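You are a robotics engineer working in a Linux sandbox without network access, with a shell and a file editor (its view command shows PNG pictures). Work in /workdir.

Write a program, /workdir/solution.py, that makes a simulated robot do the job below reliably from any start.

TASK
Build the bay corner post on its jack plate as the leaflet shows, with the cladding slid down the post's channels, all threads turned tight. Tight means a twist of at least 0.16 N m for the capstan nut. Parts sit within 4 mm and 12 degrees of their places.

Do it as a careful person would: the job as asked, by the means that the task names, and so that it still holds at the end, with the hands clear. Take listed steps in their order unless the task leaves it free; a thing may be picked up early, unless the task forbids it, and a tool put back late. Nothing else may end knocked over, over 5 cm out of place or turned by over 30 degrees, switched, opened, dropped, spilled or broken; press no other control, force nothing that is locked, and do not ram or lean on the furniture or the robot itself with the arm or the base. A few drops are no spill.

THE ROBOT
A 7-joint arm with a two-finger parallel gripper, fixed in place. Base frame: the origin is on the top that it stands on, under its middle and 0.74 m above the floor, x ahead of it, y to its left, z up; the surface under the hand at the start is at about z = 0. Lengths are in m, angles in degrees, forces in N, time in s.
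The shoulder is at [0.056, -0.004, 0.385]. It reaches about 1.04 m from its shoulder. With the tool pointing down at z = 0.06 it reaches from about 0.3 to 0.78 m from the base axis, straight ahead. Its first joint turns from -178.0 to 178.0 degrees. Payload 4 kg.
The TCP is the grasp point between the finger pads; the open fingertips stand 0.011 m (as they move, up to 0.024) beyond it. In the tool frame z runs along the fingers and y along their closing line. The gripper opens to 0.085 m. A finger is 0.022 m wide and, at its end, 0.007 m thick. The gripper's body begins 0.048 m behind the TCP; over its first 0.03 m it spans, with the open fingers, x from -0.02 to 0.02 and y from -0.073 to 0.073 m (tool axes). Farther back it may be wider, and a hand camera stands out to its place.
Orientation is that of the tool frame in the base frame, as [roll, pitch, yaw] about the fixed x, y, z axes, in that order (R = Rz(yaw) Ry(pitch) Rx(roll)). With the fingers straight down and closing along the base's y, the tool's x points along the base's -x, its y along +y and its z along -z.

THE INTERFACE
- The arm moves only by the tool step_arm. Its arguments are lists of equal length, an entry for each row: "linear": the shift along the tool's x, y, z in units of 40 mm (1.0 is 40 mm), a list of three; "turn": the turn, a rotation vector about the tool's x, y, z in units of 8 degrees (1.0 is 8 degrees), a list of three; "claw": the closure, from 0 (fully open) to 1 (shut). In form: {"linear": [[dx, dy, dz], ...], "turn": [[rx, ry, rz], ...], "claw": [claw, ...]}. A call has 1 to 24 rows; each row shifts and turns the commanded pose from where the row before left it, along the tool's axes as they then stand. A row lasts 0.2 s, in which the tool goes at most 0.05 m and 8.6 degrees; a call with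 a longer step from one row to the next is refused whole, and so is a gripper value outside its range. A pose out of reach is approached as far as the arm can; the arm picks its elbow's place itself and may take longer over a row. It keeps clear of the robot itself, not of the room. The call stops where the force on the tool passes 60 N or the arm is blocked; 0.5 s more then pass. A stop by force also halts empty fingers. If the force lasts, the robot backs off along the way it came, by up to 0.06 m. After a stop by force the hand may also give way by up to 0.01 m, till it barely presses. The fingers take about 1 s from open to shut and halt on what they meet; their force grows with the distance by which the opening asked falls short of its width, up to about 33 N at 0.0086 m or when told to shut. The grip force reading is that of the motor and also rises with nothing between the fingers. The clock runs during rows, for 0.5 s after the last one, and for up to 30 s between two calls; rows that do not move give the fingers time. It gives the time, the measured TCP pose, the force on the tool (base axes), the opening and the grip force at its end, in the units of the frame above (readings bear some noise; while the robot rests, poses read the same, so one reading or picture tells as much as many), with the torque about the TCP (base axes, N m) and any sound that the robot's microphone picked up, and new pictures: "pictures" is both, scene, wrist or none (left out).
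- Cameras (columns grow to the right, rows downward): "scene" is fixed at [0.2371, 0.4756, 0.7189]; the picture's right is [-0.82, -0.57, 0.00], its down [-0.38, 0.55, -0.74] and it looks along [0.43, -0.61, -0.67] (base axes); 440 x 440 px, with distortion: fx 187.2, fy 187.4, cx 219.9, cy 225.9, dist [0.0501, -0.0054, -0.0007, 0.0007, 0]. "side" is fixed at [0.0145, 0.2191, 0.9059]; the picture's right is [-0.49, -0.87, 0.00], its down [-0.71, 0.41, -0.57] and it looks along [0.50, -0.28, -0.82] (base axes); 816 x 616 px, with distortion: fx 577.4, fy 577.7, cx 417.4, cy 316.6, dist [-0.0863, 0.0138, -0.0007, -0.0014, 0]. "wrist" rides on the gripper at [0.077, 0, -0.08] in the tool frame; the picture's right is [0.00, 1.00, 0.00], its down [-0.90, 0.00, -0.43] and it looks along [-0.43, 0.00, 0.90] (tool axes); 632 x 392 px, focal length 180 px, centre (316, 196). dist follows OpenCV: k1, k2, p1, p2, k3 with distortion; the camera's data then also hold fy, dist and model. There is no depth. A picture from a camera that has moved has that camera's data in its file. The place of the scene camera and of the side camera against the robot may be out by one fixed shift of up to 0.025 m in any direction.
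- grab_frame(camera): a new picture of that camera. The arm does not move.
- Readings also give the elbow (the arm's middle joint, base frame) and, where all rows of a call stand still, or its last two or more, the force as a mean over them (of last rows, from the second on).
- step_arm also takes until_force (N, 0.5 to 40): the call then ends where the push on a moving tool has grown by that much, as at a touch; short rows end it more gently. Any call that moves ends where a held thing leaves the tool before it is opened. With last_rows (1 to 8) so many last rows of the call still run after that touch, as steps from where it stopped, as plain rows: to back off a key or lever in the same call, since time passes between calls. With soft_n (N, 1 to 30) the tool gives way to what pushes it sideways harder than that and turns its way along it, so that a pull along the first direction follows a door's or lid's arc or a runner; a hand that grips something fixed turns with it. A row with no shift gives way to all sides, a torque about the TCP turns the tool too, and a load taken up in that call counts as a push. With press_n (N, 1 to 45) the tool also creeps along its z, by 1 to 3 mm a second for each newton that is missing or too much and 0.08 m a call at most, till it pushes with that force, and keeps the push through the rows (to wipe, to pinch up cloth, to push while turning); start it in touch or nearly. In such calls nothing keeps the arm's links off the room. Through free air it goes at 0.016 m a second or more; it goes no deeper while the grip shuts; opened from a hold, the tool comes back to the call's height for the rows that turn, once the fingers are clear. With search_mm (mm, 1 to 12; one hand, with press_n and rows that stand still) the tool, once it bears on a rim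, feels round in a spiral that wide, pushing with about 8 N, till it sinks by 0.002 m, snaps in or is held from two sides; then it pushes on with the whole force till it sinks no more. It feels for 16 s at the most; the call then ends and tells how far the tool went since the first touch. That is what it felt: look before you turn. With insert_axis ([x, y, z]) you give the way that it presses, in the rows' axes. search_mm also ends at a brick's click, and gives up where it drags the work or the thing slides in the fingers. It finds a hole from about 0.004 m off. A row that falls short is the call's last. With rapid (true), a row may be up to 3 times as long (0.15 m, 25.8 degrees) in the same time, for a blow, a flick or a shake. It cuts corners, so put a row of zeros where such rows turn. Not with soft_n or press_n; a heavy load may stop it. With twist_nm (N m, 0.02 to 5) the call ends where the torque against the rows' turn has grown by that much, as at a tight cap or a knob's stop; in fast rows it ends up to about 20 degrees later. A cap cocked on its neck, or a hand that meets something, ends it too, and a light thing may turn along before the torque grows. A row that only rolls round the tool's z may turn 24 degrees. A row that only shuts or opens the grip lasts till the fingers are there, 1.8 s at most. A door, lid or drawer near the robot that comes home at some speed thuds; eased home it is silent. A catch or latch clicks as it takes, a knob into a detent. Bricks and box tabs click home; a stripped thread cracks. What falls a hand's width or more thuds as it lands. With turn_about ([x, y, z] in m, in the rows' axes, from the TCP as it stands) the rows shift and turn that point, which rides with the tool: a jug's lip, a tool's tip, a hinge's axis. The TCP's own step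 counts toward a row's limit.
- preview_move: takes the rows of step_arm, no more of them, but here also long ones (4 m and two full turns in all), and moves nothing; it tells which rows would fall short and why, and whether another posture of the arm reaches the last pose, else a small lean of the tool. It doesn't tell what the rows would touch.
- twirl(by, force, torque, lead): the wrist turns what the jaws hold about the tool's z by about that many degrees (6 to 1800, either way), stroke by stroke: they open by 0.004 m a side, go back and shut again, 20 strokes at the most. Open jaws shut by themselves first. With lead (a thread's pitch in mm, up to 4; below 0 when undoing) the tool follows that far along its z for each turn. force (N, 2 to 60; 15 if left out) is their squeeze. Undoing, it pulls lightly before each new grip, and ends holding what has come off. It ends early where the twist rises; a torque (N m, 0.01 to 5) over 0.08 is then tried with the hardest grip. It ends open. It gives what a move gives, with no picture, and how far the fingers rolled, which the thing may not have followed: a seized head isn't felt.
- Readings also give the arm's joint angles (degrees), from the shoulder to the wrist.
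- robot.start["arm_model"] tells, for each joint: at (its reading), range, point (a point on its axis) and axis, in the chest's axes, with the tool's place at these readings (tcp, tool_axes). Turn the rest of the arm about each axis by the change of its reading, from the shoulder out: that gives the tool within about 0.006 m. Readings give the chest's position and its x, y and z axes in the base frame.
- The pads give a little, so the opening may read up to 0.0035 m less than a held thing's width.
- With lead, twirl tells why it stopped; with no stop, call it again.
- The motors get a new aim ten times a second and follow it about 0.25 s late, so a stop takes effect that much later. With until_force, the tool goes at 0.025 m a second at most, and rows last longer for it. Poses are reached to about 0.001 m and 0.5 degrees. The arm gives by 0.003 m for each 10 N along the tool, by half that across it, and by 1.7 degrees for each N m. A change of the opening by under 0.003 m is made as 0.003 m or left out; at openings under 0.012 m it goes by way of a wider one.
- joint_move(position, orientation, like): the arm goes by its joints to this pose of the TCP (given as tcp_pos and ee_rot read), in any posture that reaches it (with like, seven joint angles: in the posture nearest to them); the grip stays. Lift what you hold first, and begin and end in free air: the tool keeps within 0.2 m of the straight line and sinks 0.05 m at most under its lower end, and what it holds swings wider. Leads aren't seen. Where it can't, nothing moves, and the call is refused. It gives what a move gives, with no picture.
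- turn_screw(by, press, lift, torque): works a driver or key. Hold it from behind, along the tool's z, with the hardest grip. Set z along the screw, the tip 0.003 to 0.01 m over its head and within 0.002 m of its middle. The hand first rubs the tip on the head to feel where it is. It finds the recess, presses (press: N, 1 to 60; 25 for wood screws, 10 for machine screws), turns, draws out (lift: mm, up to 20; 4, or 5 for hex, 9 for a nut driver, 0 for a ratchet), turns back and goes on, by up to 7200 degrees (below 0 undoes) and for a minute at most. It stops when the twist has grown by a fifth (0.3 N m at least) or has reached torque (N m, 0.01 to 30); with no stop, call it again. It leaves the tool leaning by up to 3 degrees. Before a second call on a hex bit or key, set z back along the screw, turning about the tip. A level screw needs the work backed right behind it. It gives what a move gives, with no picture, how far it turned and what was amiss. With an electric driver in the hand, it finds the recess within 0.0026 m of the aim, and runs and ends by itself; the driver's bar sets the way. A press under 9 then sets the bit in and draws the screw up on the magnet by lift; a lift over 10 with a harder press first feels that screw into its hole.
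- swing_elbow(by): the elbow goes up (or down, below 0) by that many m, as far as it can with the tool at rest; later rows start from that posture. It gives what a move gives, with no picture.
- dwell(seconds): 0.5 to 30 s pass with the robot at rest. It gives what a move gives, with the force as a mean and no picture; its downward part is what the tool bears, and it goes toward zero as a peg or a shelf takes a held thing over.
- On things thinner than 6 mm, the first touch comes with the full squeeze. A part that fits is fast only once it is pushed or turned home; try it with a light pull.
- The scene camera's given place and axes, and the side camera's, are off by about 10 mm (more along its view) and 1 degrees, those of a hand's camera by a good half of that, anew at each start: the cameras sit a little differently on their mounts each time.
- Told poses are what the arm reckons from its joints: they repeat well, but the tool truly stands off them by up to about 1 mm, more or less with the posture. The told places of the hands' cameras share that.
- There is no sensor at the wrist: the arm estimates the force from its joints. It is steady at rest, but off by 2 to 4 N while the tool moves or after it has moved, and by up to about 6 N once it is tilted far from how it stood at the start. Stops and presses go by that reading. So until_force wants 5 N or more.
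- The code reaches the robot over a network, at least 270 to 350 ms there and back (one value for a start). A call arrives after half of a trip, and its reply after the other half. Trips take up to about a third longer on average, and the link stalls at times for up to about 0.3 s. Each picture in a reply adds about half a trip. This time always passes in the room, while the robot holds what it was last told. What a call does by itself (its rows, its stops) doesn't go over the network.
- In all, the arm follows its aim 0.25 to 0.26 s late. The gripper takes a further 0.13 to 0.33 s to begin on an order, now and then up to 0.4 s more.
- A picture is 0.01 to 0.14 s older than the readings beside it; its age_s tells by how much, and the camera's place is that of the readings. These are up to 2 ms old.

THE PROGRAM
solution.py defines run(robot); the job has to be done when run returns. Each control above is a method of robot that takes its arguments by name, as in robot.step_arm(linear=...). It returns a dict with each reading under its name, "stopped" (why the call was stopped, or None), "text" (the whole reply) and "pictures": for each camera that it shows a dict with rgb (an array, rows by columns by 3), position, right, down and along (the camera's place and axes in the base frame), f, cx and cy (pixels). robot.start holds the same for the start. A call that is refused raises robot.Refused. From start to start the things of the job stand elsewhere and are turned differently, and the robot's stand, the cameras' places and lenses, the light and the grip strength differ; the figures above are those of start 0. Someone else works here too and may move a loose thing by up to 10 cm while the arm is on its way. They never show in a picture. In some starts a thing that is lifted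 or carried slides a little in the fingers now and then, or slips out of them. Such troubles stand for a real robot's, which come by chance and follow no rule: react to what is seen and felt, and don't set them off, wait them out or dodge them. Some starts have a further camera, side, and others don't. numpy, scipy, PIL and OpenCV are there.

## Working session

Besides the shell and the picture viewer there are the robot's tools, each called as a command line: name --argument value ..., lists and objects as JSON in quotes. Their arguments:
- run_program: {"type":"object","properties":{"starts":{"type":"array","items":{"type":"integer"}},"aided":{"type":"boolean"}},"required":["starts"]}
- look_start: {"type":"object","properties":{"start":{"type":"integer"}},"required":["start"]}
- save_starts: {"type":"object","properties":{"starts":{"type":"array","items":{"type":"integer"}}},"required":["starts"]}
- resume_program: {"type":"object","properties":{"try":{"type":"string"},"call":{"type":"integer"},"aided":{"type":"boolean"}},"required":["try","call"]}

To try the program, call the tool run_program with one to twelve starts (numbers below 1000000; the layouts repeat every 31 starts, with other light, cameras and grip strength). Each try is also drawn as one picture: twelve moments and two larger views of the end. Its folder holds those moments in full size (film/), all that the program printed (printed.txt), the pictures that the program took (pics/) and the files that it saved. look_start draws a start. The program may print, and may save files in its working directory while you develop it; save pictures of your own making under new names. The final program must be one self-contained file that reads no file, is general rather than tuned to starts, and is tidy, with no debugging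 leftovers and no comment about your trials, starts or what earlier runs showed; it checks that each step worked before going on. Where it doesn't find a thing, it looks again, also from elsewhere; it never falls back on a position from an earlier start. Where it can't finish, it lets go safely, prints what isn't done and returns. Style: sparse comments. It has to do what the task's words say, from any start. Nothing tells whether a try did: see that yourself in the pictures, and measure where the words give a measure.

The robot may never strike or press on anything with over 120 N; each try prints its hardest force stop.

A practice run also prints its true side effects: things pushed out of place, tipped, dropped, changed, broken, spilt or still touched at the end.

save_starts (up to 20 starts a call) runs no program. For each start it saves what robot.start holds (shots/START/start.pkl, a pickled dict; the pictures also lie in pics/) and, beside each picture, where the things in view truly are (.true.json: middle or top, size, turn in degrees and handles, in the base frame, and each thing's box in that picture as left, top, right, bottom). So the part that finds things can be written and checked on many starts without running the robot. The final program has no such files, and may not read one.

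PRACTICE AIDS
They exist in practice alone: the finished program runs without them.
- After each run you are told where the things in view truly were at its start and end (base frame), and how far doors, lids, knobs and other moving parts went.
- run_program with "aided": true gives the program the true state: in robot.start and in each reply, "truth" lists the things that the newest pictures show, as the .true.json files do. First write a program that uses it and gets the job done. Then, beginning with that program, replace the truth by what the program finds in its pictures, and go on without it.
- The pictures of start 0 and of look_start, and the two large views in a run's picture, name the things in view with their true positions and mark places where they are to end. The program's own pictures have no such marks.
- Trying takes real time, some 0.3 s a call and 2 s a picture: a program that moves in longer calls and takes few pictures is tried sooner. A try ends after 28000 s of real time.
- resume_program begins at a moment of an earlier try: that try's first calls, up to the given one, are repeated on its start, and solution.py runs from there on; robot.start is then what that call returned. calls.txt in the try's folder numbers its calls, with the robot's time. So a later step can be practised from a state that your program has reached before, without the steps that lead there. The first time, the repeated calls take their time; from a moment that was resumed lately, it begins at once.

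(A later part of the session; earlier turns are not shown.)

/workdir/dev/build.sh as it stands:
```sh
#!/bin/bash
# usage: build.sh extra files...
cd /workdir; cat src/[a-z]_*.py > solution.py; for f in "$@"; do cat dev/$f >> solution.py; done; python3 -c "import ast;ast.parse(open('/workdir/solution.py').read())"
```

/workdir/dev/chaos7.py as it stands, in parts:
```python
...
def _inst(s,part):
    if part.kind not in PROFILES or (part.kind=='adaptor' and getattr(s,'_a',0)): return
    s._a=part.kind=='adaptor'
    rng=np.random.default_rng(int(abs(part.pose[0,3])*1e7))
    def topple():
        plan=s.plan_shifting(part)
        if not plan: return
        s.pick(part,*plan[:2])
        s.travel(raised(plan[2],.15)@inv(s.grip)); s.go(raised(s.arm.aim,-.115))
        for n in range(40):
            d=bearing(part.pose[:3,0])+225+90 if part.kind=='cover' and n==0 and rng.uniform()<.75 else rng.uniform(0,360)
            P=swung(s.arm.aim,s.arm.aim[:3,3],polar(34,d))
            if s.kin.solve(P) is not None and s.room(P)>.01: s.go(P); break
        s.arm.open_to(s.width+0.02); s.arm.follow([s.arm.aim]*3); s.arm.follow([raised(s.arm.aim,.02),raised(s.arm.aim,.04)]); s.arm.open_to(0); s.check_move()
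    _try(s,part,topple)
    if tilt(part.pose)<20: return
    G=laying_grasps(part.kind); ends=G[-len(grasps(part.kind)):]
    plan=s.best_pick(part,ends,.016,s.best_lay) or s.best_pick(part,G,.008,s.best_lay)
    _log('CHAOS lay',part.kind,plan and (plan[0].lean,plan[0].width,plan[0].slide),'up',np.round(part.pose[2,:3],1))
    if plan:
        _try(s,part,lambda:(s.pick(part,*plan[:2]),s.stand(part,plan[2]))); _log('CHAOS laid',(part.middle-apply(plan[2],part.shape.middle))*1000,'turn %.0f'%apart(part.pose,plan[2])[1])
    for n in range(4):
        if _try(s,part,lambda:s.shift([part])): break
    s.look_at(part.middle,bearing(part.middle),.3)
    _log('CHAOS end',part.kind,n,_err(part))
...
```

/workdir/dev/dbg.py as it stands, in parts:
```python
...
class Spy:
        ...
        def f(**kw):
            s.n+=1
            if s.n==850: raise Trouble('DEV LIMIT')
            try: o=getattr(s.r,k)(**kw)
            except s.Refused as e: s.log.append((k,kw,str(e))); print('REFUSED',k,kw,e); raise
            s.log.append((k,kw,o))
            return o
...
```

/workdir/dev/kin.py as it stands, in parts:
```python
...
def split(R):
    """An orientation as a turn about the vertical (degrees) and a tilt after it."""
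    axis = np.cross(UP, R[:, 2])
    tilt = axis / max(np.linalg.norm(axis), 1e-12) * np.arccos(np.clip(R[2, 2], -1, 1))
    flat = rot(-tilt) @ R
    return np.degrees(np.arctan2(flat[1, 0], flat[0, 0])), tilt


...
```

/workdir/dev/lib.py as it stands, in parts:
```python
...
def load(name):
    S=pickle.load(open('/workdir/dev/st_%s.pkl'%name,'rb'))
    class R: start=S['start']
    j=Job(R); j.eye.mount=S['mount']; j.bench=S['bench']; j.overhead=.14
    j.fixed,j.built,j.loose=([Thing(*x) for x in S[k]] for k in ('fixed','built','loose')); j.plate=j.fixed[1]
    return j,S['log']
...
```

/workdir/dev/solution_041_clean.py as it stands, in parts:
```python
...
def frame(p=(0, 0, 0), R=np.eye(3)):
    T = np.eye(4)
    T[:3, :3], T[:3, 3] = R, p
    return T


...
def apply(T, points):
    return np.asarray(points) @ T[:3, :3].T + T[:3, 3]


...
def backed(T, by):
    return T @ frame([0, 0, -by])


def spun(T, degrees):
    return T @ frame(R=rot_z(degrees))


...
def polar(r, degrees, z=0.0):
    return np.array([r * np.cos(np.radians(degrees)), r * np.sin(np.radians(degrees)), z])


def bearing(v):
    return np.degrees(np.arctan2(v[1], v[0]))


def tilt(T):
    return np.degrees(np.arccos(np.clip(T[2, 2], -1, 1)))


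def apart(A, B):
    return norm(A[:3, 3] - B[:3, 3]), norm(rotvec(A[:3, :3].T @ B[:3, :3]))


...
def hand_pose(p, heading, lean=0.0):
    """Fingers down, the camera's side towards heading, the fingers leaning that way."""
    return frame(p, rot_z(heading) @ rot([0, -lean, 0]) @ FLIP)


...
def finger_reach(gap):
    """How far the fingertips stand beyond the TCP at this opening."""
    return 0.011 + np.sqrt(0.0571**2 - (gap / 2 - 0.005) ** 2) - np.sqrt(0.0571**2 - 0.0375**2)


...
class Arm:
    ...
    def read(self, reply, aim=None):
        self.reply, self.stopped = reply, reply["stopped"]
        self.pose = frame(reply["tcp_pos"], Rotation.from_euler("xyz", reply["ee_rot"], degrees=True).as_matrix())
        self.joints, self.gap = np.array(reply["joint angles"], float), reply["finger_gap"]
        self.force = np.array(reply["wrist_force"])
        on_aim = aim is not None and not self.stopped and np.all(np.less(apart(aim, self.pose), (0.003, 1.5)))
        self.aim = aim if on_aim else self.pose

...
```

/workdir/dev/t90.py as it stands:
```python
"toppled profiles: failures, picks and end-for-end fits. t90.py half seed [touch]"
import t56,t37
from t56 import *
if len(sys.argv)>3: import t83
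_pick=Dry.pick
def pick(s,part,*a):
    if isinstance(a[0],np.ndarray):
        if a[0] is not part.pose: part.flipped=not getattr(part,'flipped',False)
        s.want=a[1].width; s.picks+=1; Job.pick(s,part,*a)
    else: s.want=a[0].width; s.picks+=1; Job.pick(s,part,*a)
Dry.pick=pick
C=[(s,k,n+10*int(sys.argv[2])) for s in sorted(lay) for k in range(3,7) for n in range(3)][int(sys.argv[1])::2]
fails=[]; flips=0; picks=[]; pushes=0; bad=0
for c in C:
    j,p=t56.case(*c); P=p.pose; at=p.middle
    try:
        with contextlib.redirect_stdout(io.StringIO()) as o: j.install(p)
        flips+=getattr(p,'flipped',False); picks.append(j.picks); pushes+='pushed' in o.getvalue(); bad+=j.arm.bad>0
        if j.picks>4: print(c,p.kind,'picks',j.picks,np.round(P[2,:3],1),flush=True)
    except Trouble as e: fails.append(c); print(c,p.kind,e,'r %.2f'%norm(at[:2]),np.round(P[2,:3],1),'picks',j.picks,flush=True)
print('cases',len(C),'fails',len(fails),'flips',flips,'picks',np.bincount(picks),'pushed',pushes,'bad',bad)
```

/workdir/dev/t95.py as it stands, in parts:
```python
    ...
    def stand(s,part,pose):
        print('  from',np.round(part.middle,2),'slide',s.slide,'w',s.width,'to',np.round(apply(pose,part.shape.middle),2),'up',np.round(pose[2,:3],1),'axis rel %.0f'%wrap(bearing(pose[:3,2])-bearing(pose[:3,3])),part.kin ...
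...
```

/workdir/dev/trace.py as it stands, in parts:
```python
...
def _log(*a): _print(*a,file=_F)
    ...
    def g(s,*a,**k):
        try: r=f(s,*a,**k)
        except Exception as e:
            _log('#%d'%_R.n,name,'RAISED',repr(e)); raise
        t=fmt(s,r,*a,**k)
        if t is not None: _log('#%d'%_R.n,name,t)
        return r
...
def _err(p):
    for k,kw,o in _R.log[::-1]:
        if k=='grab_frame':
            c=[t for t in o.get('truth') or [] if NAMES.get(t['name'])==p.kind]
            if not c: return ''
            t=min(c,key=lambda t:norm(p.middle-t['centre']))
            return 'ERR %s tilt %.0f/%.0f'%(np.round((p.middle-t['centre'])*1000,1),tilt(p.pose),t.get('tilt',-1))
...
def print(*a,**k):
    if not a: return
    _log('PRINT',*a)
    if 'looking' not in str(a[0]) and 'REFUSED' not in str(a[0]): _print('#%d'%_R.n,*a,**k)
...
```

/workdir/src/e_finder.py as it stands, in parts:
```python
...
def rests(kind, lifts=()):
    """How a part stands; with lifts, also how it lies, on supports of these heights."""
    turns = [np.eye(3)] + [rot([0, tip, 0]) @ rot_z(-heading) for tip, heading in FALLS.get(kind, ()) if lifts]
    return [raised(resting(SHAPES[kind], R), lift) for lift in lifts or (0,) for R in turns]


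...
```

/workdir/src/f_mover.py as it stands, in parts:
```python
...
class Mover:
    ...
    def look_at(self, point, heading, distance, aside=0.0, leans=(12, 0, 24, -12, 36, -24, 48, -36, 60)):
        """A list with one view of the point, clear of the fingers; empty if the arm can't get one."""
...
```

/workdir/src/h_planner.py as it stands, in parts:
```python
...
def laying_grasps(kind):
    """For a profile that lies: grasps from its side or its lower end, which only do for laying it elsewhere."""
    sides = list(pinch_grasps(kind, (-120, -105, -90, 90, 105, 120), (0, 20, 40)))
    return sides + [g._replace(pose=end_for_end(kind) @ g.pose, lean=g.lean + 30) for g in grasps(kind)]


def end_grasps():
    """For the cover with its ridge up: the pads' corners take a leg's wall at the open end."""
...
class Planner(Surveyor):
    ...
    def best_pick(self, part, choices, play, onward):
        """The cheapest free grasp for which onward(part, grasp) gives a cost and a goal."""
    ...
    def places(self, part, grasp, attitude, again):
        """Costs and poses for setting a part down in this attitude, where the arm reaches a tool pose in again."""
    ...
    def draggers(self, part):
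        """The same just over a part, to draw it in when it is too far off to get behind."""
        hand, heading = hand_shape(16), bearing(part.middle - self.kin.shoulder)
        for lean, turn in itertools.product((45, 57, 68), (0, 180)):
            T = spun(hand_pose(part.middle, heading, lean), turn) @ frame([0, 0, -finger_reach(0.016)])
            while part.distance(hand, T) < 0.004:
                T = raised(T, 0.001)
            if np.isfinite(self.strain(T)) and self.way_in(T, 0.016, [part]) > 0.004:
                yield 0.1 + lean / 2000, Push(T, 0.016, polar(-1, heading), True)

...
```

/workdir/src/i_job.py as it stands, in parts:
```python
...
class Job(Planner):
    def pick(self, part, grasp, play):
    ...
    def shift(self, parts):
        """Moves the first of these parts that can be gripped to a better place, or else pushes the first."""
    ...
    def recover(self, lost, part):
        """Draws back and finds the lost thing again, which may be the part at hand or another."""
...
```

```bash
cd /workdir; sed -e "s/if part.kind not in PROFILES or (part.kind=='adaptor' and getattr(s,'_a',0)): return/if part.kind!='cover': return/" -e "s/ and rng.uniform()<.75 else/ else/" -e "s/polar(34,d)/polar(42,d)/" -e "s/s.go(raised(s.arm.aim,-.115))/s.go(raised(s.arm.aim,-.125))/" -e "s/if s.kin.solve(P) is not None and s.room(P)>.01:/if s.kin.solve(P) is not None and s.room(P,q=s.kin.solve(P))>.01:/" -e "s/d=bearing(part.pose\[:3,0\])+225+90 if part.kind=='cover' and n==0 else rng.uniform(0,360)/d=bearing(part.pose[:3,0])+315+n*rng.uniform(-2,2)/" dev/chaos7.py > dev/chaos8.py; grep -n "d=bearing\|polar(42\|cover': return" dev/chaos8.py; dev/build.sh dbg.py trace.py chaos8.py; cd dev; export OMP_NUM_THREADS=1; nohup sh -c 'python3 t37.py 0 0,1; python3 t37.py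 1 0,1; echo done' > a.txt 2>&1 &
```

```text
8:    if part.kind!='cover': return
17:            d=bearing(part.pose[:3,0])+315+n*rng.uniform(-2,2)
18:            P=swung(s.arm.aim,s.arm.aim[:3,3],polar(42,d))
```

run_program --starts '[1,4,6,9,11,14,17,23]' --aided true

```text
start 1: the program ran to its end; ended at 242 s after 67 calls; force stops 0; side effects: none; picture: runs/043_start1/film.png
truly, at the start (base frame, m): thrust washer middle [0.573, 0.363, 0.004], turned -162.0 degrees; post foot middle [0.39, 0.351, 0.015], turned -125.0 degrees; corner post middle [0.378, 0.087, 0.055], turned -164.0 degrees; frame adaptor middle [0.528, 0.255, 0.055], turned 134.0 degrees; frame adaptor middle [0.556, 0.636, 0.055], turned 39.0 degrees; corner cover middle [0.251, 0.118, 0.055], turned -177.0 degrees; post head middle [0.669, 0.324, 0.02], turned 176.0 degrees; capstan nut middle [0.517, 0.427, 0.009], turned 175.0 degrees; jack plate middle [0.417, 0.219, 0.03], turned 45.0 degrees; leaflet middle [0.225, 0.503, 0.133], turned 48.0 degrees
truly, at the end (base frame, m): thrust washer middle [0.573, 0.363, 0.004], turned -162.0 degrees; post foot middle [0.39, 0.351, 0.015], turned -125.0 degrees; corner post middle [0.378, 0.087, 0.055], turned -164.0 degrees; frame adaptor middle [0.528, 0.255, 0.055], turned 134.0 degrees; frame adaptor middle [0.556, 0.636, 0.055], turned 39.0 degrees; corner cover middle [0.41, -0.103, 0.055], turned 177.0 degrees; post head middle [0.669, 0.324, 0.02], turned 176.0 degrees; capstan nut middle [0.517, 0.427, 0.009], turned 175.0 degrees
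#65 The post is built.

start 4: the program ran to its end; ended at 219 s after 72 calls; force stops 0; side effects: none; picture: runs/043_start4/film.png
truly, at the start (base frame, m): thrust washer middle [0.441, 0.23, 0.004], turned -21.0 degrees; post foot middle [0.616, -0.039, 0.015], turned 23.0 degrees; corner post middle [0.76, 0.23, 0.055], turned -127.0 degrees; frame adaptor middle [0.539, -0.133, 0.055], turned 76.0 degrees; frame adaptor middle [0.462, -0.039, 0.055], turned 3.0 degrees; corner cover middle [0.704, 0.133, 0.055], turned -43.0 degrees; post head middle [0.301, -0.043, 0.02], turned -175.0 degrees; capstan nut middle [0.587, 0.205, 0.009], turned -120.0 degrees; leaflet middle [0.795, -0.109, 0.133], turned -136.0 degrees; jack plate middle [0.537, 0.099, 0.03], turned -135.0 degrees
truly, at the end (base frame, m): thrust washer middle [0.441, 0.23, 0.004], turned -21.0 degrees; post foot middle [0.616, -0.039, 0.015], turned 23.0 degrees; corner post middle [0.76, 0.23, 0.055], turned -127.0 degrees; frame adaptor middle [0.539, -0.133, 0.055], turned 76.0 degrees; frame adaptor middle [0.462, -0.039, 0.055], turned 3.0 degrees; corner cover middle [0.294, -0.277, 0.055], turned -126.0 degrees; post head middle [0.301, -0.043, 0.02], turned -175.0 degrees; capstan nut middle [0.587, 0.205, 0.009], turned -120.0 degrees
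#70 The post is built.

start 6: the program ran to its end; ended at 593 s after 159 calls; force stops 0; side effects: none; picture: runs/043_start6/film.png
truly, at the start (base frame, m): thrust washer middle [0.607, 0.15, 0.004], turned -47.0 degrees; post foot middle [0.721, 0.486, 0.015], turned -129.0 degrees; corner post middle [0.694, 0.214, 0.055], turned -167.0 degrees; frame adaptor middle [0.489, 0.023, 0.055], turned 133.0 degrees; frame adaptor middle [0.485, -0.126, 0.055], turned -116.0 degrees; corner cover middle [0.84, 0.398, 0.055], turned -41.0 degrees; post head middle [0.38, 0.029, 0.02], turned -55.0 degrees; capstan nut middle [0.504, 0.122, 0.009], turned 108.0 degrees; jack plate middle [0.537, 0.24, 0.03], turned -135.0 degrees; leaflet middle [0.777, 0.029, 0.133], turned -134.0 degrees
truly, at the end (base frame, m): thrust washer middle [0.607, 0.15, 0.004], turned -47.0 degrees; post foot middle [0.721, 0.486, 0.015], turned -129.0 degrees; corner post middle [0.694, 0.214, 0.055], turned -167.0 degrees; frame adaptor middle [0.489, 0.023, 0.055], turned 133.0 degrees; frame adaptor middle [0.485, -0.126, 0.055], turned -116.0 degrees; corner cover middle [0.294, 0.341, 0.055], turned 100.0 degrees; post head middle [0.38, 0.029, 0.02], turned -55.0 degrees; capstan nut middle [0.504, 0.122, 0.009], turned 108.0 degrees; jack plate middle [0.537, 0.24, 0.03], turned -135.0 degrees
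#157 The post is built.

start 9: the program ran to its end; ended at 208 s after 70 calls; force stops 0; side effects: none; picture: runs/043_start9/film.png
truly, at the start (base frame, m): thrust washer middle [0.541, -0.094, 0.004], turned -64.0 degrees; post foot middle [0.684, 0.075, 0.015], turned -56.0 degrees; corner post middle [0.887, 0.284, 0.055], turned -144.0 degrees; frame adaptor middle [0.378, 0.085, 0.055], turned 152.0 degrees; frame adaptor middle [0.51, 0.069, 0.055], turned -51.0 degrees; corner cover middle [0.644, 0.388, 0.055], turned -30.0 degrees; post head middle [0.368, -0.141, 0.02], turned 157.0 degrees; capstan nut middle [0.391, -0.017, 0.009], turned -145.0 degrees
truly, at the end (base frame, m): thrust washer middle [0.541, -0.094, 0.004], turned -64.0 degrees; post foot middle [0.684, 0.075, 0.015], turned -56.0 degrees; corner post middle [0.887, 0.284, 0.055], turned -144.0 degrees; frame adaptor middle [0.378, 0.085, 0.055], turned 152.0 degrees; frame adaptor middle [0.51, 0.069, 0.055], turned -51.0 degrees; corner cover middle [0.472, 0.278, 0.055], turned -86.0 degrees; post head middle [0.368, -0.141, 0.02], turned 157.0 degrees; capstan nut middle [0.391, -0.017, 0.009], turned -145.0 degrees; jack plate middle [0.608, 0.17, 0.03], turned -135.0 degrees
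#68 The post is built.

start 11: the program ran to its end; ended at 217 s after 72 calls; force stops 0; side effects: none; picture: runs/043_start11/film.png
truly, at the start (base frame, m): thrust washer middle [0.431, -0.069, 0.004], turned 155.0 degrees; post foot middle [0.693, 0.271, 0.015], turned -52.0 degrees; corner post middle [0.849, 0.242, 0.055], turned 20.0 degrees; frame adaptor middle [0.635, 0.016, 0.055], turned 31.0 degrees; frame adaptor middle [0.726, 0.053, 0.055], turned 112.0 degrees; corner cover middle [0.72, 0.149, 0.055], turned -130.0 degrees; post head middle [0.339, -0.007, 0.02], turned 5.0 degrees; capstan nut middle [0.446, 0.106, 0.009], turned -128.0 degrees; leaflet middle [0.779, -0.112, 0.133], turned -130.0 degrees
truly, at the end (base frame, m): thrust washer middle [0.431, -0.069, 0.004], turned 155.0 degrees; post foot middle [0.693, 0.271, 0.015], turned -52.0 degrees; corner post middle [0.849, 0.242, 0.055], turned 20.0 degrees; frame adaptor middle [0.635, 0.016, 0.055], turned 31.0 degrees; frame adaptor middle [0.726, 0.053, 0.055], turned 112.0 degrees; corner cover middle [0.365, 0.359, 0.055], turned 61.0 degrees; post head middle [0.339, -0.007, 0.02], turned 5.0 degrees; capstan nut middle [0.446, 0.106, 0.009], turned -128.0 degrees; jack plate middle [0.573, 0.134, 0.03], turned -135.0 degrees
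#70 The post is built.

start 14: the program ran to its end; ended at 224 s after 72 calls; force stops 0; side effects: none; picture: runs/043_start14/film.png
truly, at the start (base frame, m): thrust washer middle [0.661, -0.309, 0.004], turned -151.0 degrees; post foot middle [0.397, -0.125, 0.015], turned 91.0 degrees; corner post middle [0.521, -0.086, 0.055], turned 175.0 degrees; frame adaptor middle [0.789, -0.338, 0.055], turned 142.0 degrees; frame adaptor middle [0.699, -0.237, 0.055], turned -35.0 degrees; corner cover middle [0.676, -0.129, 0.055], turned -129.0 degrees; post head middle [0.49, -0.416, 0.02], turned -133.0 degrees; capstan nut middle [0.454, -0.27, 0.009], turned 138.0 degrees
truly, at the end (base frame, m): thrust washer middle [0.661, -0.309, 0.004], turned -151.0 degrees; post foot middle [0.397, -0.125, 0.015], turned 91.0 degrees; corner post middle [0.521, -0.086, 0.055], turned 175.0 degrees; frame adaptor middle [0.789, -0.338, 0.055], turned 142.0 degrees; frame adaptor middle [0.699, -0.237, 0.055], turned -35.0 degrees; corner cover middle [0.406, 0.001, 0.055], turned -55.0 degrees; post head middle [0.49, -0.416, 0.02], turned -133.0 degrees; capstan nut middle [0.454, -0.27, 0.009], turned 138.0 degrees; jack plate middle [0.573, -0.205, 0.03], turned -45.0 degrees; leaflet middle [0.726, 0.11, 0.133], turned -38.0 degrees
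#70 The post is built.

start 17: the program ran to its end; ended at 229 s after 75 calls; force stops 0; side effects: none; picture: runs/043_start17/film.png
truly, at the start (base frame, m): thrust washer middle [0.41, 0.08, 0.004], turned 89.0 degrees; post foot middle [0.877, 0.297, 0.015], turned -105.0 degrees; corner post middle [0.777, 0.1, 0.055], turned -78.0 degrees; frame adaptor middle [0.547, -0.121, 0.055], turned -45.0 degrees; frame adaptor middle [0.579, 0.047, 0.055], turned 73.0 degrees; corner cover middle [0.698, 0.034, 0.055], turned 140.0 degrees; post head middle [0.273, -0.172, 0.02], turned 10.0 degrees; capstan nut middle [0.469, 0.041, 0.009], turned -29.0 degrees
truly, at the end (base frame, m): thrust washer middle [0.41, 0.08, 0.004], turned 89.0 degrees; post foot middle [0.877, 0.297, 0.015], turned -105.0 degrees; corner post middle [0.777, 0.1, 0.055], turned -78.0 degrees; frame adaptor middle [0.547, -0.121, 0.055], turned -45.0 degrees; frame adaptor middle [0.579, 0.047, 0.055], turned 73.0 degrees; corner cover middle [0.388, 0.21, 0.055], turned -88.0 degrees; post head middle [0.273, -0.172, 0.02], turned 10.0 degrees; capstan nut middle [0.469, 0.041, 0.009], turned -29.0 degrees; jack plate middle [0.608, 0.17, 0.03], turned -135.0 degrees
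#73 The post is built.

start 23: the program ran to its end; ended at 233 s after 68 calls; force stops 0; side effects: none; picture: runs/043_start23/film.png
truly, at the start (base frame, m): thrust washer middle [0.364, 0.302, 0.004], turned -70.0 degrees; post foot middle [0.303, 0.138, 0.015], turned -8.0 degrees; corner post middle [0.396, 0.048, 0.055], turned 170.0 degrees; frame adaptor middle [0.406, 0.35, 0.055], turned 16.0 degrees; frame adaptor middle [0.638, 0.493, 0.055], turned 152.0 degrees; corner cover middle [0.209, 0.213, 0.055], turned 122.0 degrees; post head middle [0.577, 0.392, 0.02], turned -53.0 degrees; capstan nut middle [0.479, 0.287, 0.009], turned 141.0 degrees; jack plate middle [0.417, 0.219, 0.03], turned 45.0 degrees
truly, at the end (base frame, m): thrust washer middle [0.364, 0.302, 0.004], turned -70.0 degrees; post foot middle [0.303, 0.138, 0.015], turned -8.0 degrees; corner post middle [0.396, 0.048, 0.055], turned 170.0 degrees; frame adaptor middle [0.406, 0.35, 0.055], turned 16.0 degrees; frame adaptor middle [0.638, 0.493, 0.055], turned 152.0 degrees; corner cover middle [0.395, -0.067, 0.055], turned -12.0 degrees; post head middle [0.577, 0.392, 0.02], turned -53.0 degrees; capstan nut middle [0.479, 0.287, 0.009], turned 141.0 degrees; jack plate middle [0.417, 0.219, 0.03], turned 45.0 degrees
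#66 The post is built.
```

```bash
cd /workdir; grep "CHAOS\|PRINT" runs/043_start6/dbg.txt | cut -c1-150; cat dev/a.txt; cat > dev/chaos8.py <<'E'

def _try(s,part,f):
    try: f()
    except Lost as e:
        _log('PRINT',e); s.recover(e.part,part); return False
    return True
def _inst(s,part):
    if part.kind!='cover': return
    rest=rests('cover',(0,))[2]
    def ridge_up():
        plan=s.best_pick(part,end_grasps(),.016,lambda p,g:next(s.places(p,g,rest[:3,:3],[rest@g.pose]),(np.inf,None)))
        if not plan: return s.shift([part])
        s.pick(part,*plan[:2]); s.stand(part,plan[2])
    for _ in range(3):
        if tilt(part.pose)<20: _try(s,part,ridge_up)
    _log('CHAOS down',np.round(part.pose[2,:3],1))
    if tilt(part.pose)<20: return
    G=laying_grasps(part.kind)
    plan=s.best_pick(part,G,.016,s.best_lay) or s.best_pick(part,G,.008,s.best_lay)
    _log('CHAOS lay',part.kind,plan and (plan[0].lean,plan[0].width,plan[0].slide),'up',np.round(part.pose[2,:3],1))
    if plan:
        _try(s,part,lambda:(s.pick(part,*plan[:2]),s.stand(part,plan[2]))); _log('CHAOS laid',(part.middle-apply(plan[2],part.shape.middle))*1000,'turn %.0f'%apart(part.pose,plan[2])[1])
    for n in range(4):
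        if _try(s,part,lambda:s.shift([part])): break
    s.look_at(part.middle,bearing(part.middle),.3)
    _log('CHAOS end',part.kind,n,_err(part))
Job.install=_inst
E
dev/build.sh dbg.py trace.py chaos8.py
```

```text
PRINT the cover slipped out of the fingers
CHAOS lay cover (150, 0.01, 0.03) up [ 0.7  0.7 -0. ]
PRINT the cover slipped out of the fingers
CHAOS laid [12.38  1.9   0.1 ] turn 20
CHAOS end cover 0 ERR [ 1.2 -1.4  0. ] tilt 0/0
PRINT The post is built.
the cover had to be pushed into the open; looking for it
done
```

run_program --starts '[1,4,9,14,23]' --aided true

```text
start 1: the program ran to its end; ended at 365 s after 127 calls; force stops 0; side effects: none; picture: runs/044_start1/film.png
truly, at the start (base frame, m): thrust washer middle [0.573, 0.363, 0.004], turned -162.0 degrees; post foot middle [0.39, 0.351, 0.015], turned -125.0 degrees; corner post middle [0.378, 0.087, 0.055], turned -164.0 degrees; frame adaptor middle [0.528, 0.255, 0.055], turned 134.0 degrees; frame adaptor middle [0.556, 0.636, 0.055], turned 39.0 degrees; corner cover middle [0.251, 0.118, 0.055], turned -177.0 degrees; post head middle [0.669, 0.324, 0.02], turned 176.0 degrees; capstan nut middle [0.517, 0.427, 0.009], turned 175.0 degrees; jack plate middle [0.417, 0.219, 0.03], turned 45.0 degrees; leaflet middle [0.225, 0.503, 0.133], turned 48.0 degrees
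truly, at the end (base frame, m): thrust washer middle [0.573, 0.363, 0.004], turned -162.0 degrees; post foot middle [0.39, 0.351, 0.015], turned -125.0 degrees; corner post middle [0.378, 0.087, 0.055], turned -164.0 degrees; frame adaptor middle [0.528, 0.255, 0.055], turned 134.0 degrees; frame adaptor middle [0.556, 0.636, 0.055], turned 39.0 degrees; corner cover middle [0.449, -0.057, 0.055], turned 141.0 degrees; post head middle [0.669, 0.324, 0.02], turned 176.0 degrees; capstan nut middle [0.517, 0.427, 0.009], turned 175.0 degrees; jack plate middle [0.417, 0.219, 0.03], turned 45.0 degrees
#125 The post is built.

start 4: the program ran to its end; ended at 354 s after 127 calls; force stops 0; side effects: none; picture: runs/044_start4/film.png
truly, at the start (base frame, m): thrust washer middle [0.441, 0.23, 0.004], turned -21.0 degrees; post foot middle [0.616, -0.039, 0.015], turned 23.0 degrees; corner post middle [0.76, 0.23, 0.055], turned -127.0 degrees; frame adaptor middle [0.539, -0.133, 0.055], turned 76.0 degrees; frame adaptor middle [0.462, -0.039, 0.055], turned 3.0 degrees; corner cover middle [0.704, 0.133, 0.055], turned -43.0 degrees; post head middle [0.301, -0.043, 0.02], turned -175.0 degrees; capstan nut middle [0.587, 0.205, 0.009], turned -120.0 degrees; leaflet middle [0.795, -0.109, 0.133], turned -136.0 degrees; jack plate middle [0.537, 0.099, 0.03], turned -135.0 degrees
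truly, at the end (base frame, m): thrust washer middle [0.441, 0.23, 0.004], turned -21.0 degrees; post foot middle [0.616, -0.039, 0.015], turned 23.0 degrees; corner post middle [0.76, 0.23, 0.055], turned -127.0 degrees; frame adaptor middle [0.539, -0.133, 0.055], turned 76.0 degrees; frame adaptor middle [0.462, -0.039, 0.055], turned 3.0 degrees; corner cover middle [0.312, -0.217, 0.055], turned -160.0 degrees; post head middle [0.301, -0.043, 0.02], turned -175.0 degrees; capstan nut middle [0.587, 0.205, 0.009], turned -120.0 degrees
#125 The post is built.

start 9: the program ran to its end; ended at 916 s after 245 calls; force stops 0; side effects: none; picture: runs/044_start9/film.png
truly, at the start (base frame, m): thrust washer middle [0.541, -0.094, 0.004], turned -64.0 degrees; post foot middle [0.684, 0.075, 0.015], turned -56.0 degrees; corner post middle [0.887, 0.284, 0.055], turned -144.0 degrees; frame adaptor middle [0.378, 0.085, 0.055], turned 152.0 degrees; frame adaptor middle [0.51, 0.069, 0.055], turned -51.0 degrees; corner cover middle [0.644, 0.388, 0.055], turned -30.0 degrees; post head middle [0.368, -0.141, 0.02], turned 157.0 degrees; capstan nut middle [0.391, -0.017, 0.009], turned -145.0 degrees
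truly, at the end (base frame, m): thrust washer middle [0.541, -0.094, 0.004], turned -64.0 degrees; post foot middle [0.684, 0.075, 0.015], turned -56.0 degrees; corner post middle [0.887, 0.284, 0.055], turned -144.0 degrees; frame adaptor middle [0.378, 0.085, 0.055], turned 152.0 degrees; frame adaptor middle [0.51, 0.069, 0.055], turned -51.0 degrees; corner cover middle [0.833, 0.594, 0.007], turned -135.0 degrees; post head middle [0.368, -0.141, 0.02], turned 157.0 degrees; capstan nut middle [0.391, -0.017, 0.009], turned -145.0 degrees; jack plate middle [0.608, 0.17, 0.03], turned -135.0 degrees
#243 The post is built.

start 14: the program ran to its end; ended at 505 s after 161 calls; force stops 0; side effects: none; picture: runs/044_start14/film.png
truly, at the start (base frame, m): thrust washer middle [0.661, -0.309, 0.004], turned -151.0 degrees; post foot middle [0.397, -0.125, 0.015], turned 91.0 degrees; corner post middle [0.521, -0.086, 0.055], turned 175.0 degrees; frame adaptor middle [0.789, -0.338, 0.055], turned 142.0 degrees; frame adaptor middle [0.699, -0.237, 0.055], turned -35.0 degrees; corner cover middle [0.676, -0.129, 0.055], turned -129.0 degrees; post head middle [0.49, -0.416, 0.02], turned -133.0 degrees; capstan nut middle [0.454, -0.27, 0.009], turned 138.0 degrees
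truly, at the end (base frame, m): thrust washer middle [0.661, -0.309, 0.004], turned -151.0 degrees; post foot middle [0.397, -0.125, 0.015], turned 91.0 degrees; corner post middle [0.521, -0.086, 0.055], turned 175.0 degrees; frame adaptor middle [0.789, -0.338, 0.055], turned 142.0 degrees; frame adaptor middle [0.699, -0.237, 0.055], turned -35.0 degrees; corner cover middle [0.38, 0.046, 0.055], turned 19.0 degrees; post head middle [0.49, -0.416, 0.02], turned -133.0 degrees; capstan nut middle [0.454, -0.27, 0.009], turned 138.0 degrees; jack plate middle [0.573, -0.205, 0.03], turned -45.0 degrees; leaflet middle [0.726, 0.11, 0.133], turned -38.0 degrees
#159 The post is built.

start 23: the program ran to its end; ended at 426 s after 146 calls; force stops 0; side effects: none; picture: runs/044_start23/film.png
truly, at the start (base frame, m): thrust washer middle [0.364, 0.302, 0.004], turned -70.0 degrees; post foot middle [0.303, 0.138, 0.015], turned -8.0 degrees; corner post middle [0.396, 0.048, 0.055], turned 170.0 degrees; frame adaptor middle [0.406, 0.35, 0.055], turned 16.0 degrees; frame adaptor middle [0.638, 0.493, 0.055], turned 152.0 degrees; corner cover middle [0.209, 0.213, 0.055], turned 122.0 degrees; post head middle [0.577, 0.392, 0.02], turned -53.0 degrees; capstan nut middle [0.479, 0.287, 0.009], turned 141.0 degrees; jack plate middle [0.417, 0.219, 0.03], turned 45.0 degrees
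truly, at the end (base frame, m): thrust washer middle [0.364, 0.302, 0.004], turned -70.0 degrees; post foot middle [0.303, 0.138, 0.015], turned -8.0 degrees; corner post middle [0.396, 0.048, 0.055], turned 170.0 degrees; frame adaptor middle [0.406, 0.35, 0.055], turned 16.0 degrees; frame adaptor middle [0.638, 0.493, 0.055], turned 152.0 degrees; corner cover middle [0.438, -0.109, 0.055], turned 101.0 degrees; post head middle [0.577, 0.392, 0.02], turned -53.0 degrees; capstan nut middle [0.479, 0.287, 0.009], turned 141.0 degrees; jack plate middle [0.417, 0.219, 0.03], turned 45.0 degrees
#144 The post is built.
```

```bash
cd /workdir; for s in 1 4 9 14 23; do echo == $s; grep "CHAOS\|PRINT" runs/044_start$s/dbg.txt | cut -c1-150; done; echo; grep -v "candidates\|   cover q" runs/044_start9/dbg.txt | tail -52 | cut -c1-190; cat dev/a.txt
```

```text
== 1
PRINT the cover was not set down upright
CHAOS down [0.7 0.7 0. ]
CHAOS lay cover None up [0.7 0.7 0. ]
CHAOS end cover 0 ERR [-2.4  2.2  0. ] tilt 0/0
PRINT The post is built.
== 4
PRINT the cover was not set down upright
CHAOS down [ 0.7  0.7 -0. ]
CHAOS lay cover None up [ 0.7  0.7 -0. ]
CHAOS end cover 0 ERR [-0.7 -1.   0. ] tilt 0/0
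PRINT The post is built.
== 9
PRINT the cover slipped out of the fingers
CHAOS down [ 0.7  0.7 -0. ]
CHAOS lay cover None up [ 0.7  0.7 -0. ]
PRINT the cover had to be pushed into the open
PRINT the cover had to be pushed into the open
PRINT the cover had to be pushed into the open
PRINT the cover had to be pushed into the open
CHAOS end cover 3 ERR [ 1.5  0.1 -0.1] tilt 90/90
PRINT The post is built.
== 14
PRINT the cover was not set down upright
CHAOS down [ 0.7  0.7 -0. ]
CHAOS lay cover (150, 0.01, 0.03) up [ 0.7  0.7 -0. ]
PRINT the cover was not set down upright
CHAOS laid [-0.4   0.32 -0.61] turn 0
CHAOS end cover 0 ERR [-2.8  0.3  0. ] tilt 0/0
PRINT The post is built.
== 23
PRINT the cover was not set down upright
CHAOS down [0.7 0.7 0. ]
CHAOS lay cover None up [0.7 0.7 0. ]
CHAOS end cover 0 ERR [-1.4  0.1  0. ] tilt 0/0
PRINT The post is built.

#39 pick cover t 110 z 107.4 F [0.1, -0.8, 1.1] gap 10.1 stop 
#43    grip cover [0.7 0.7 0.7 0.7 0.7] d [ 0.05 -0.18  0.45] [-0.08  0.08  0.01] ERR [ 0.4 -0.9 -0.6] tilt 0/0
#45    grip cover [0.69 0.69 0.6  0.69 0.61] d [-0.01 -0.01  0.  ] [ 0.05  0.02 -0.04] ERR [ 0.9 -0.7 -0.4] tilt 0/0
#47 lower   6 t 129 z 107.4 F [-0.8, 0.5, 3.9] gap 10.1 stop  part z -1.0
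#49 stand cover
#62 pick cover t 150 z 127.4 F [0.9, -0.3, -0.8] gap 10.1 stop 
#65 stand RAISED Lost('the cover slipped out of the fingers')
PRINT the cover slipped out of the fingers
#88 inspect cover 0.34 [-210.12 -444.85   48.51] tilt [57.27  0.13] yaw -81.55 ERR [-424.8   11.3   43.9] tilt 92/90
#101 inspect cover 0.52 [-449.79  -87.     -0.69] tilt [  0.24 -57.3 ] yaw 0.24 ERR [ 1.9  0.8 -0.3] tilt 90/90
#107 inspect cover 0.63 [-449.22  -87.08   -0.03] tilt [  0.18 -57.3 ] yaw 0.18 ERR [1.5 0.5 0.4] tilt 90/90
#107 refind cover [-448.88 -197.08   -0.02] tilt [-0.18 57.3 ] yaw -179.83
CHAOS down [ 0.7  0.7 -0. ]
CHAOS lay cover None up [ 0.7  0.7 -0. ]
#107 plan_shifting cover none
#107 plan_shifting cover lean 150 w 10 play 16 goal [  24.53 -273.44   -0.35] tilt [14.77 55.36] yaw 165.06
#107 plan_pushing cover top True lean 57 gap 16 stroke [-142.86 -109.5     0.  ] from [826.46 587.46   7.4 ] to [683.59 477.95   7.4 ]
#114 lower   6 t 415 z 70.2 F [-1.8, -1.1, 6.3] gap 15.6 stop  None
#116 lower   15 t 424 z 62.0 F [2.1, 2.3, 0.9] gap 15.6 stop  None
PRINT the cover had to be pushed into the open
#134 inspect cover 0.54 [-452.71  -86.93   -0.79] tilt [  0.31 -57.29] yaw 0.32 ERR [ 1.9  0.7 -0.4] tilt 90/90
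#140 inspect cover 0.67 [-452.63  -86.77   -0.4 ] tilt [  0.32 -57.29] yaw 0.33 ERR [2.  0.5 0. ] tilt 90/90
#140 refind cover [-452.   -196.77   -0.39] tilt [-0.32 57.29] yaw -179.68
#140 plan_shifting cover none
#140 plan_shifting cover lean 150 w 10 play 16 goal [  24.53 -273.44   -0.35] tilt [14.77 55.36] yaw 165.06
#140 plan_pushing cover top True lean 57 gap 16 stroke [-142.85 -109.52    0.  ] from [828.98 589.54   7.03] to [686.14 480.02   7.03]
#147 lower   6 t 540 z 69.9 F [0.8, 1.3, 1.2] gap 16.3 stop stopped in row 6: the force on None
#149 lower   15 t 550 z 70.6 F [0.9, 0.4, 1.2] gap 16.3 stop  None
PRINT the cover had to be pushed into the open
#167 inspect cover 0.54 [-455.54  -86.53   -0.67] tilt [  0.33 -57.29] yaw 0.33 ERR [ 2.2  0.4 -0.2] tilt 90/90
#173 inspect cover 0.64 [-455.43  -86.3    -0.4 ] tilt [  0.29 -57.3 ] yaw 0.30 ERR [2.3 0.2 0. ] tilt 90/90
#173 refind cover [-454.88 -196.3    -0.38] tilt [-0.29 57.3 ] yaw -179.72
#173 plan_shifting cover none
#173 plan_shifting cover lean 150 w 10 play 16 goal [  24.53 -273.44   -0.35] tilt [14.77 55.36] yaw 165.06
#173 plan_pushing cover top True lean 57 gap 16 stroke [-142.86 -109.5     0.  ] from [831.33 591.21   7.03] to [688.47 481.7    7.03]
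#180 lower   6 t 667 z 70.4 F [1.0, 1.0, 1.4] gap 15.6 stop stopped in row 6: the force on None
#182 lower   15 t 677 z 69.5 F [1.4, 0.5, -0.2] gap 16.0 stop  None
PRINT the cover had to be pushed into the open
#200 inspect cover 0.54 [-457.57  -86.43   -0.77] tilt [  0.32 -57.29] yaw 0.33 ERR [ 1.7  0.8 -0.3] tilt 90/90
#206 inspect cover 0.67 [-457.78  -86.42   -0.68] tilt [  0.39 -57.29] yaw 0.66 ERR [ 1.8  0.8 -0. ] tilt 90/90
#206 refind cover [-457.03 -196.42   -0.18] tilt [-0.39 57.29] yaw -179.87
#206 plan_shifting cover none
#206 plan_shifting cover lean 150 w 10 play 16 goal [  24.5  -273.44   -0.22] tilt [14.77 55.36] yaw 165.06
#206 plan_pushing cover top True lean 57 gap 16 stroke [-142.82 -109.56    0.  ] from [832.84 592.84   6.99] to [690.03 483.28   6.99]
#213 lower   6 t 797 z 70.9 F [-0.6, -0.2, 6.9] gap 15.6 stop  None
#215 lower   15 t 806 z 62.5 F [0.4, 1.6, -0.2] gap 15.6 stop  None
PRINT the cover had to be pushed into the open
#233 inspect cover 0.54 [-460.23  -86.22   -0.8 ] tilt [  0.33 -57.29] yaw 0.34 ERR [ 1.7  0.5 -0.4] tilt 90/90
#239 inspect cover 0.65 [-459.5   -86.05   -0.51] tilt [  0.04 -57.3 ] yaw 0.04 ERR [ 1.5  0.1 -0.1] tilt 90/90
#239 refind cover [-459.42 -196.05   -0.51] tilt [-0.04 57.3 ] yaw -179.96
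CHAOS end cover 3 ERR [ 1.5  0.1 -0.1] tilt 90/90
PRINT The post is built.
the cover had to be pushed into the open; looking for it
done
```

```bash
cd /workdir; python3 - <<'E'
import pickle,numpy as np
L=pickle.load(open('/workdir/runs/044_start9/log.pkl','rb'))
for i in list(range(60,70))+list(range(111,119)):
    k,kw,o=L[i]
    if k=='grab_frame': print(i,k,[t['centre'] for t in o['truth'] if 'cover' in t['name']]); continue
    print(i,k,len(kw.get('claw',[])),o['time'],o.get('tcp_pos'),o.get('ee_rot'),o['wrist_force'],(o.get('stopped') or '')[:50],[l for l in o['text'].split('\n') if 'sound' in l or 'thud' in l])
E
```

```text
60 grab_frame [[0.426, 0.299, 0.055]]
61 step_arm 1 148.5 [0.4612, 0.2936, 0.1275] [-179.8, 45.0, -60.0] [1.0, -0.2, -1.0]  []
62 step_arm 1 150.2 [0.4612, 0.2936, 0.1274] [-179.8, 45.0, -59.9] [0.9, -0.3, -0.8]  []
63 step_arm 14 154.0 [0.4614, 0.2935, 0.3935] [-179.8, 44.9, -59.9] [0.6, 0.4, -2.3]  []
64 step_arm 11 157.3 [0.4832, 0.5007, 0.3367] [-148.0, 34.5, -49.4] [0.5, 0.1, -1.2]  []
65 step_arm 7 158.6 [0.4745, 0.5299, 0.3142] [-142.2, 27.1, -52.2] [1.8, 0.0, 0.2] stopped in row 3: the held thing left the tool; th ['heard: thud']
66 step_arm 1 160.1 [0.4745, 0.5296, 0.3146] [-142.2, 27.0, -52.3] [1.3, 0.3, 0.5]  []
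67 step_arm 1 162.4 [0.4745, 0.5296, 0.3145] [-142.2, 27.0, -52.3] [1.3, 0.3, 0.4]  []
68 joint_move 0 167.9 [0.3809, 0.6388, 0.2489] [-179.8, -24.0, 7.9] [-0.6, 0.3, -0.5]  []
69 step_arm 1 168.9 [0.3814, 0.6393, 0.2313] [-179.8, -24.0, 7.9] [1.3, -0.9, 0.7]  []
111 step_arm 2 406.8 [0.8098, 0.5747, 0.1684] [-179.9, -57.1, 37.5] [0.0, 1.8, 2.4]  []
112 step_arm 6 411.6 [0.8098, 0.5747, 0.0752] [-179.8, -57.1, 37.5] [0.3, -0.3, 1.7]  []
113 step_arm 1 412.7 [0.8097, 0.5746, 0.0749] [-179.9, -57.0, 37.5] [0.2, -0.3, 1.7]  []
114 step_arm 6 414.7 [0.8115, 0.5759, 0.0702] [-179.7, -57.6, 37.4] [-1.8, -1.1, 6.3]  []
115 step_arm 1 415.9 [0.8119, 0.5761, 0.0701] [-179.6, -57.7, 37.3] [-2.5, -0.9, 7.5]  []
116 step_arm 18 424.0 [0.6672, 0.4654, 0.062] [-179.9, -57.0, 37.5] [2.1, 2.3, 0.9]  []
117 step_arm 1 425.1 [0.6675, 0.4657, 0.0702] [-179.9, -57.0, 37.5] [0.9, -0.1, 0.9]  []
118 step_arm 1 426.5 [0.6674, 0.4656, 0.0697] [-179.9, -57.0, 37.5] [1.0, -0.1, 0.9]  []
```

```bash
cd /workdir; python3 - <<'E'
def sub(f,a,b):
    s=open(f).read(); assert s.count(a)==1,(f,a,s.count(a)); open(f,'w').write(s.replace(a,b))
h='src/h_planner.py'
sub(h,'''        for lean, turn in itertools.product((45, 57, 68), (0, 180)):
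            T = spun(hand_pose(part.middle, heading, lean), turn) @ frame([0, 0, -finger_reach(0.016)])
''','''        for past, lean, turn in itertools.product((0.02, 0.008), (45, 57, 68), (0, 180)):
            T = backed(spun(hand_pose(part.middle + polar(past, heading), heading, lean), turn), finger_reach(0.016))
''')
sub(h,'''yield 0.1 + lean / 2000, Push''','''yield 0.14 - 2 * past + lean / 2000, Push''')
E
awk 'length>120' src/*.py; dev/build.sh dbg.py trace.py
```

```text
(no output)
```

resume_program --try "044_start9" --call 107 --aided true

```text
start 9: the program ran to its end; ended at 1862 s after 466 calls; force stops 0; side effects: none; picture: runs/045_start9/film.png
truly, at the start (base frame, m): thrust washer middle [0.541, -0.094, 0.004], turned -64.0 degrees; post foot middle [0.684, 0.075, 0.015], turned -56.0 degrees; corner post middle [0.887, 0.284, 0.055], turned -144.0 degrees; frame adaptor middle [0.378, 0.085, 0.055], turned 152.0 degrees; frame adaptor middle [0.51, 0.069, 0.055], turned -51.0 degrees; corner cover middle [0.644, 0.388, 0.055], turned -30.0 degrees; post head middle [0.368, -0.141, 0.02], turned 157.0 degrees; capstan nut middle [0.391, -0.017, 0.009], turned -145.0 degrees
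truly, at the end (base frame, m): thrust washer middle [0.608, 0.171, 0.036], turned 26.0 degrees; post foot middle [0.609, 0.17, 0.055], turned -45.0 degrees; corner post middle [0.61, 0.17, 0.101], turned -135.0 degrees; frame adaptor middle [0.633, 0.147, 0.101], turned -45.0 degrees; frame adaptor middle [0.587, 0.148, 0.101], turned -135.0 degrees; corner cover middle [0.61, 0.177, 0.101], turned 44.0 degrees; post head middle [0.61, 0.17, 0.158], turned -135.0 degrees; capstan nut middle [0.608, 0.17, 0.023], turned -116.0 degrees; jack plate middle [0.608, 0.17, 0.03], turned -136.0 degrees; leaflet middle [0.861, -0.048, 0.133], turned -135.0 degrees
#464 The post is built.
```

```bash
cd /workdir; grep "PRINT\|plan_pushing\|refind\|plan_shifting\|stand " runs/045_start9/dbg.txt | cut -c1-190; cat dev/a.txt
```

```text
PRINT the washer slipped out of the fingers; looking for it
#166 refind washer [169.03 122.68  -0.43] tilt [-0.  0.] yaw 135.12
PRINT the washer slipped out of the fingers; looking for it
#196 refind washer [178.37 178.97  -0.54] tilt [ 0. -0.] yaw 135.13
#269 plan_shifting cover none
#269 plan_shifting cover lean 120 w 10 play 16 goal [  37.74 -227.86    0.  ] tilt [0. 0.] yaw 35.12
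#269 plan_pushing cover top True lean 57 gap 16 stroke [-142.87 -109.49    0.  ] from [826.96 587.67   6.61] to [684.09 478.19   6.61]
PRINT the cover had to be pushed into the open; looking for it
#302 refind cover [-267.52 -111.2    -0.9 ] tilt [  0.33 -57.29] yaw 0.34
#302 plan_shifting cover lean 120 w 10 play 16 goal [  37.74 -227.86    0.  ] tilt [0. 0.] yaw 35.12
#323 stand RAISED Lost('the cover slipped out of the fingers')
PRINT the cover slipped out of the fingers; looking for it
#346 refind cover [  76.71 -209.21   37.56] tilt [ 0.24 57.3 ] yaw -174.23
#346 plan_shifting cover lean 59 w 10 play 16 goal [ 109.29 -239.87    0.  ] tilt [0. 0.] yaw 55.12
#366 stand cover
PRINT The post is built.
the cover had to be pushed into the open; looking for it
done
```

```bash
cd /workdir; cp -r src dev/src_046; cd dev; export OMP_NUM_THREADS=1; nohup sh -c 'python3 t90.py 0 2 t; python3 t90.py 1 2 t; python3 t56.py 0 3; echo done' > a.txt 2>&1 &
```

```text
(no output)
```

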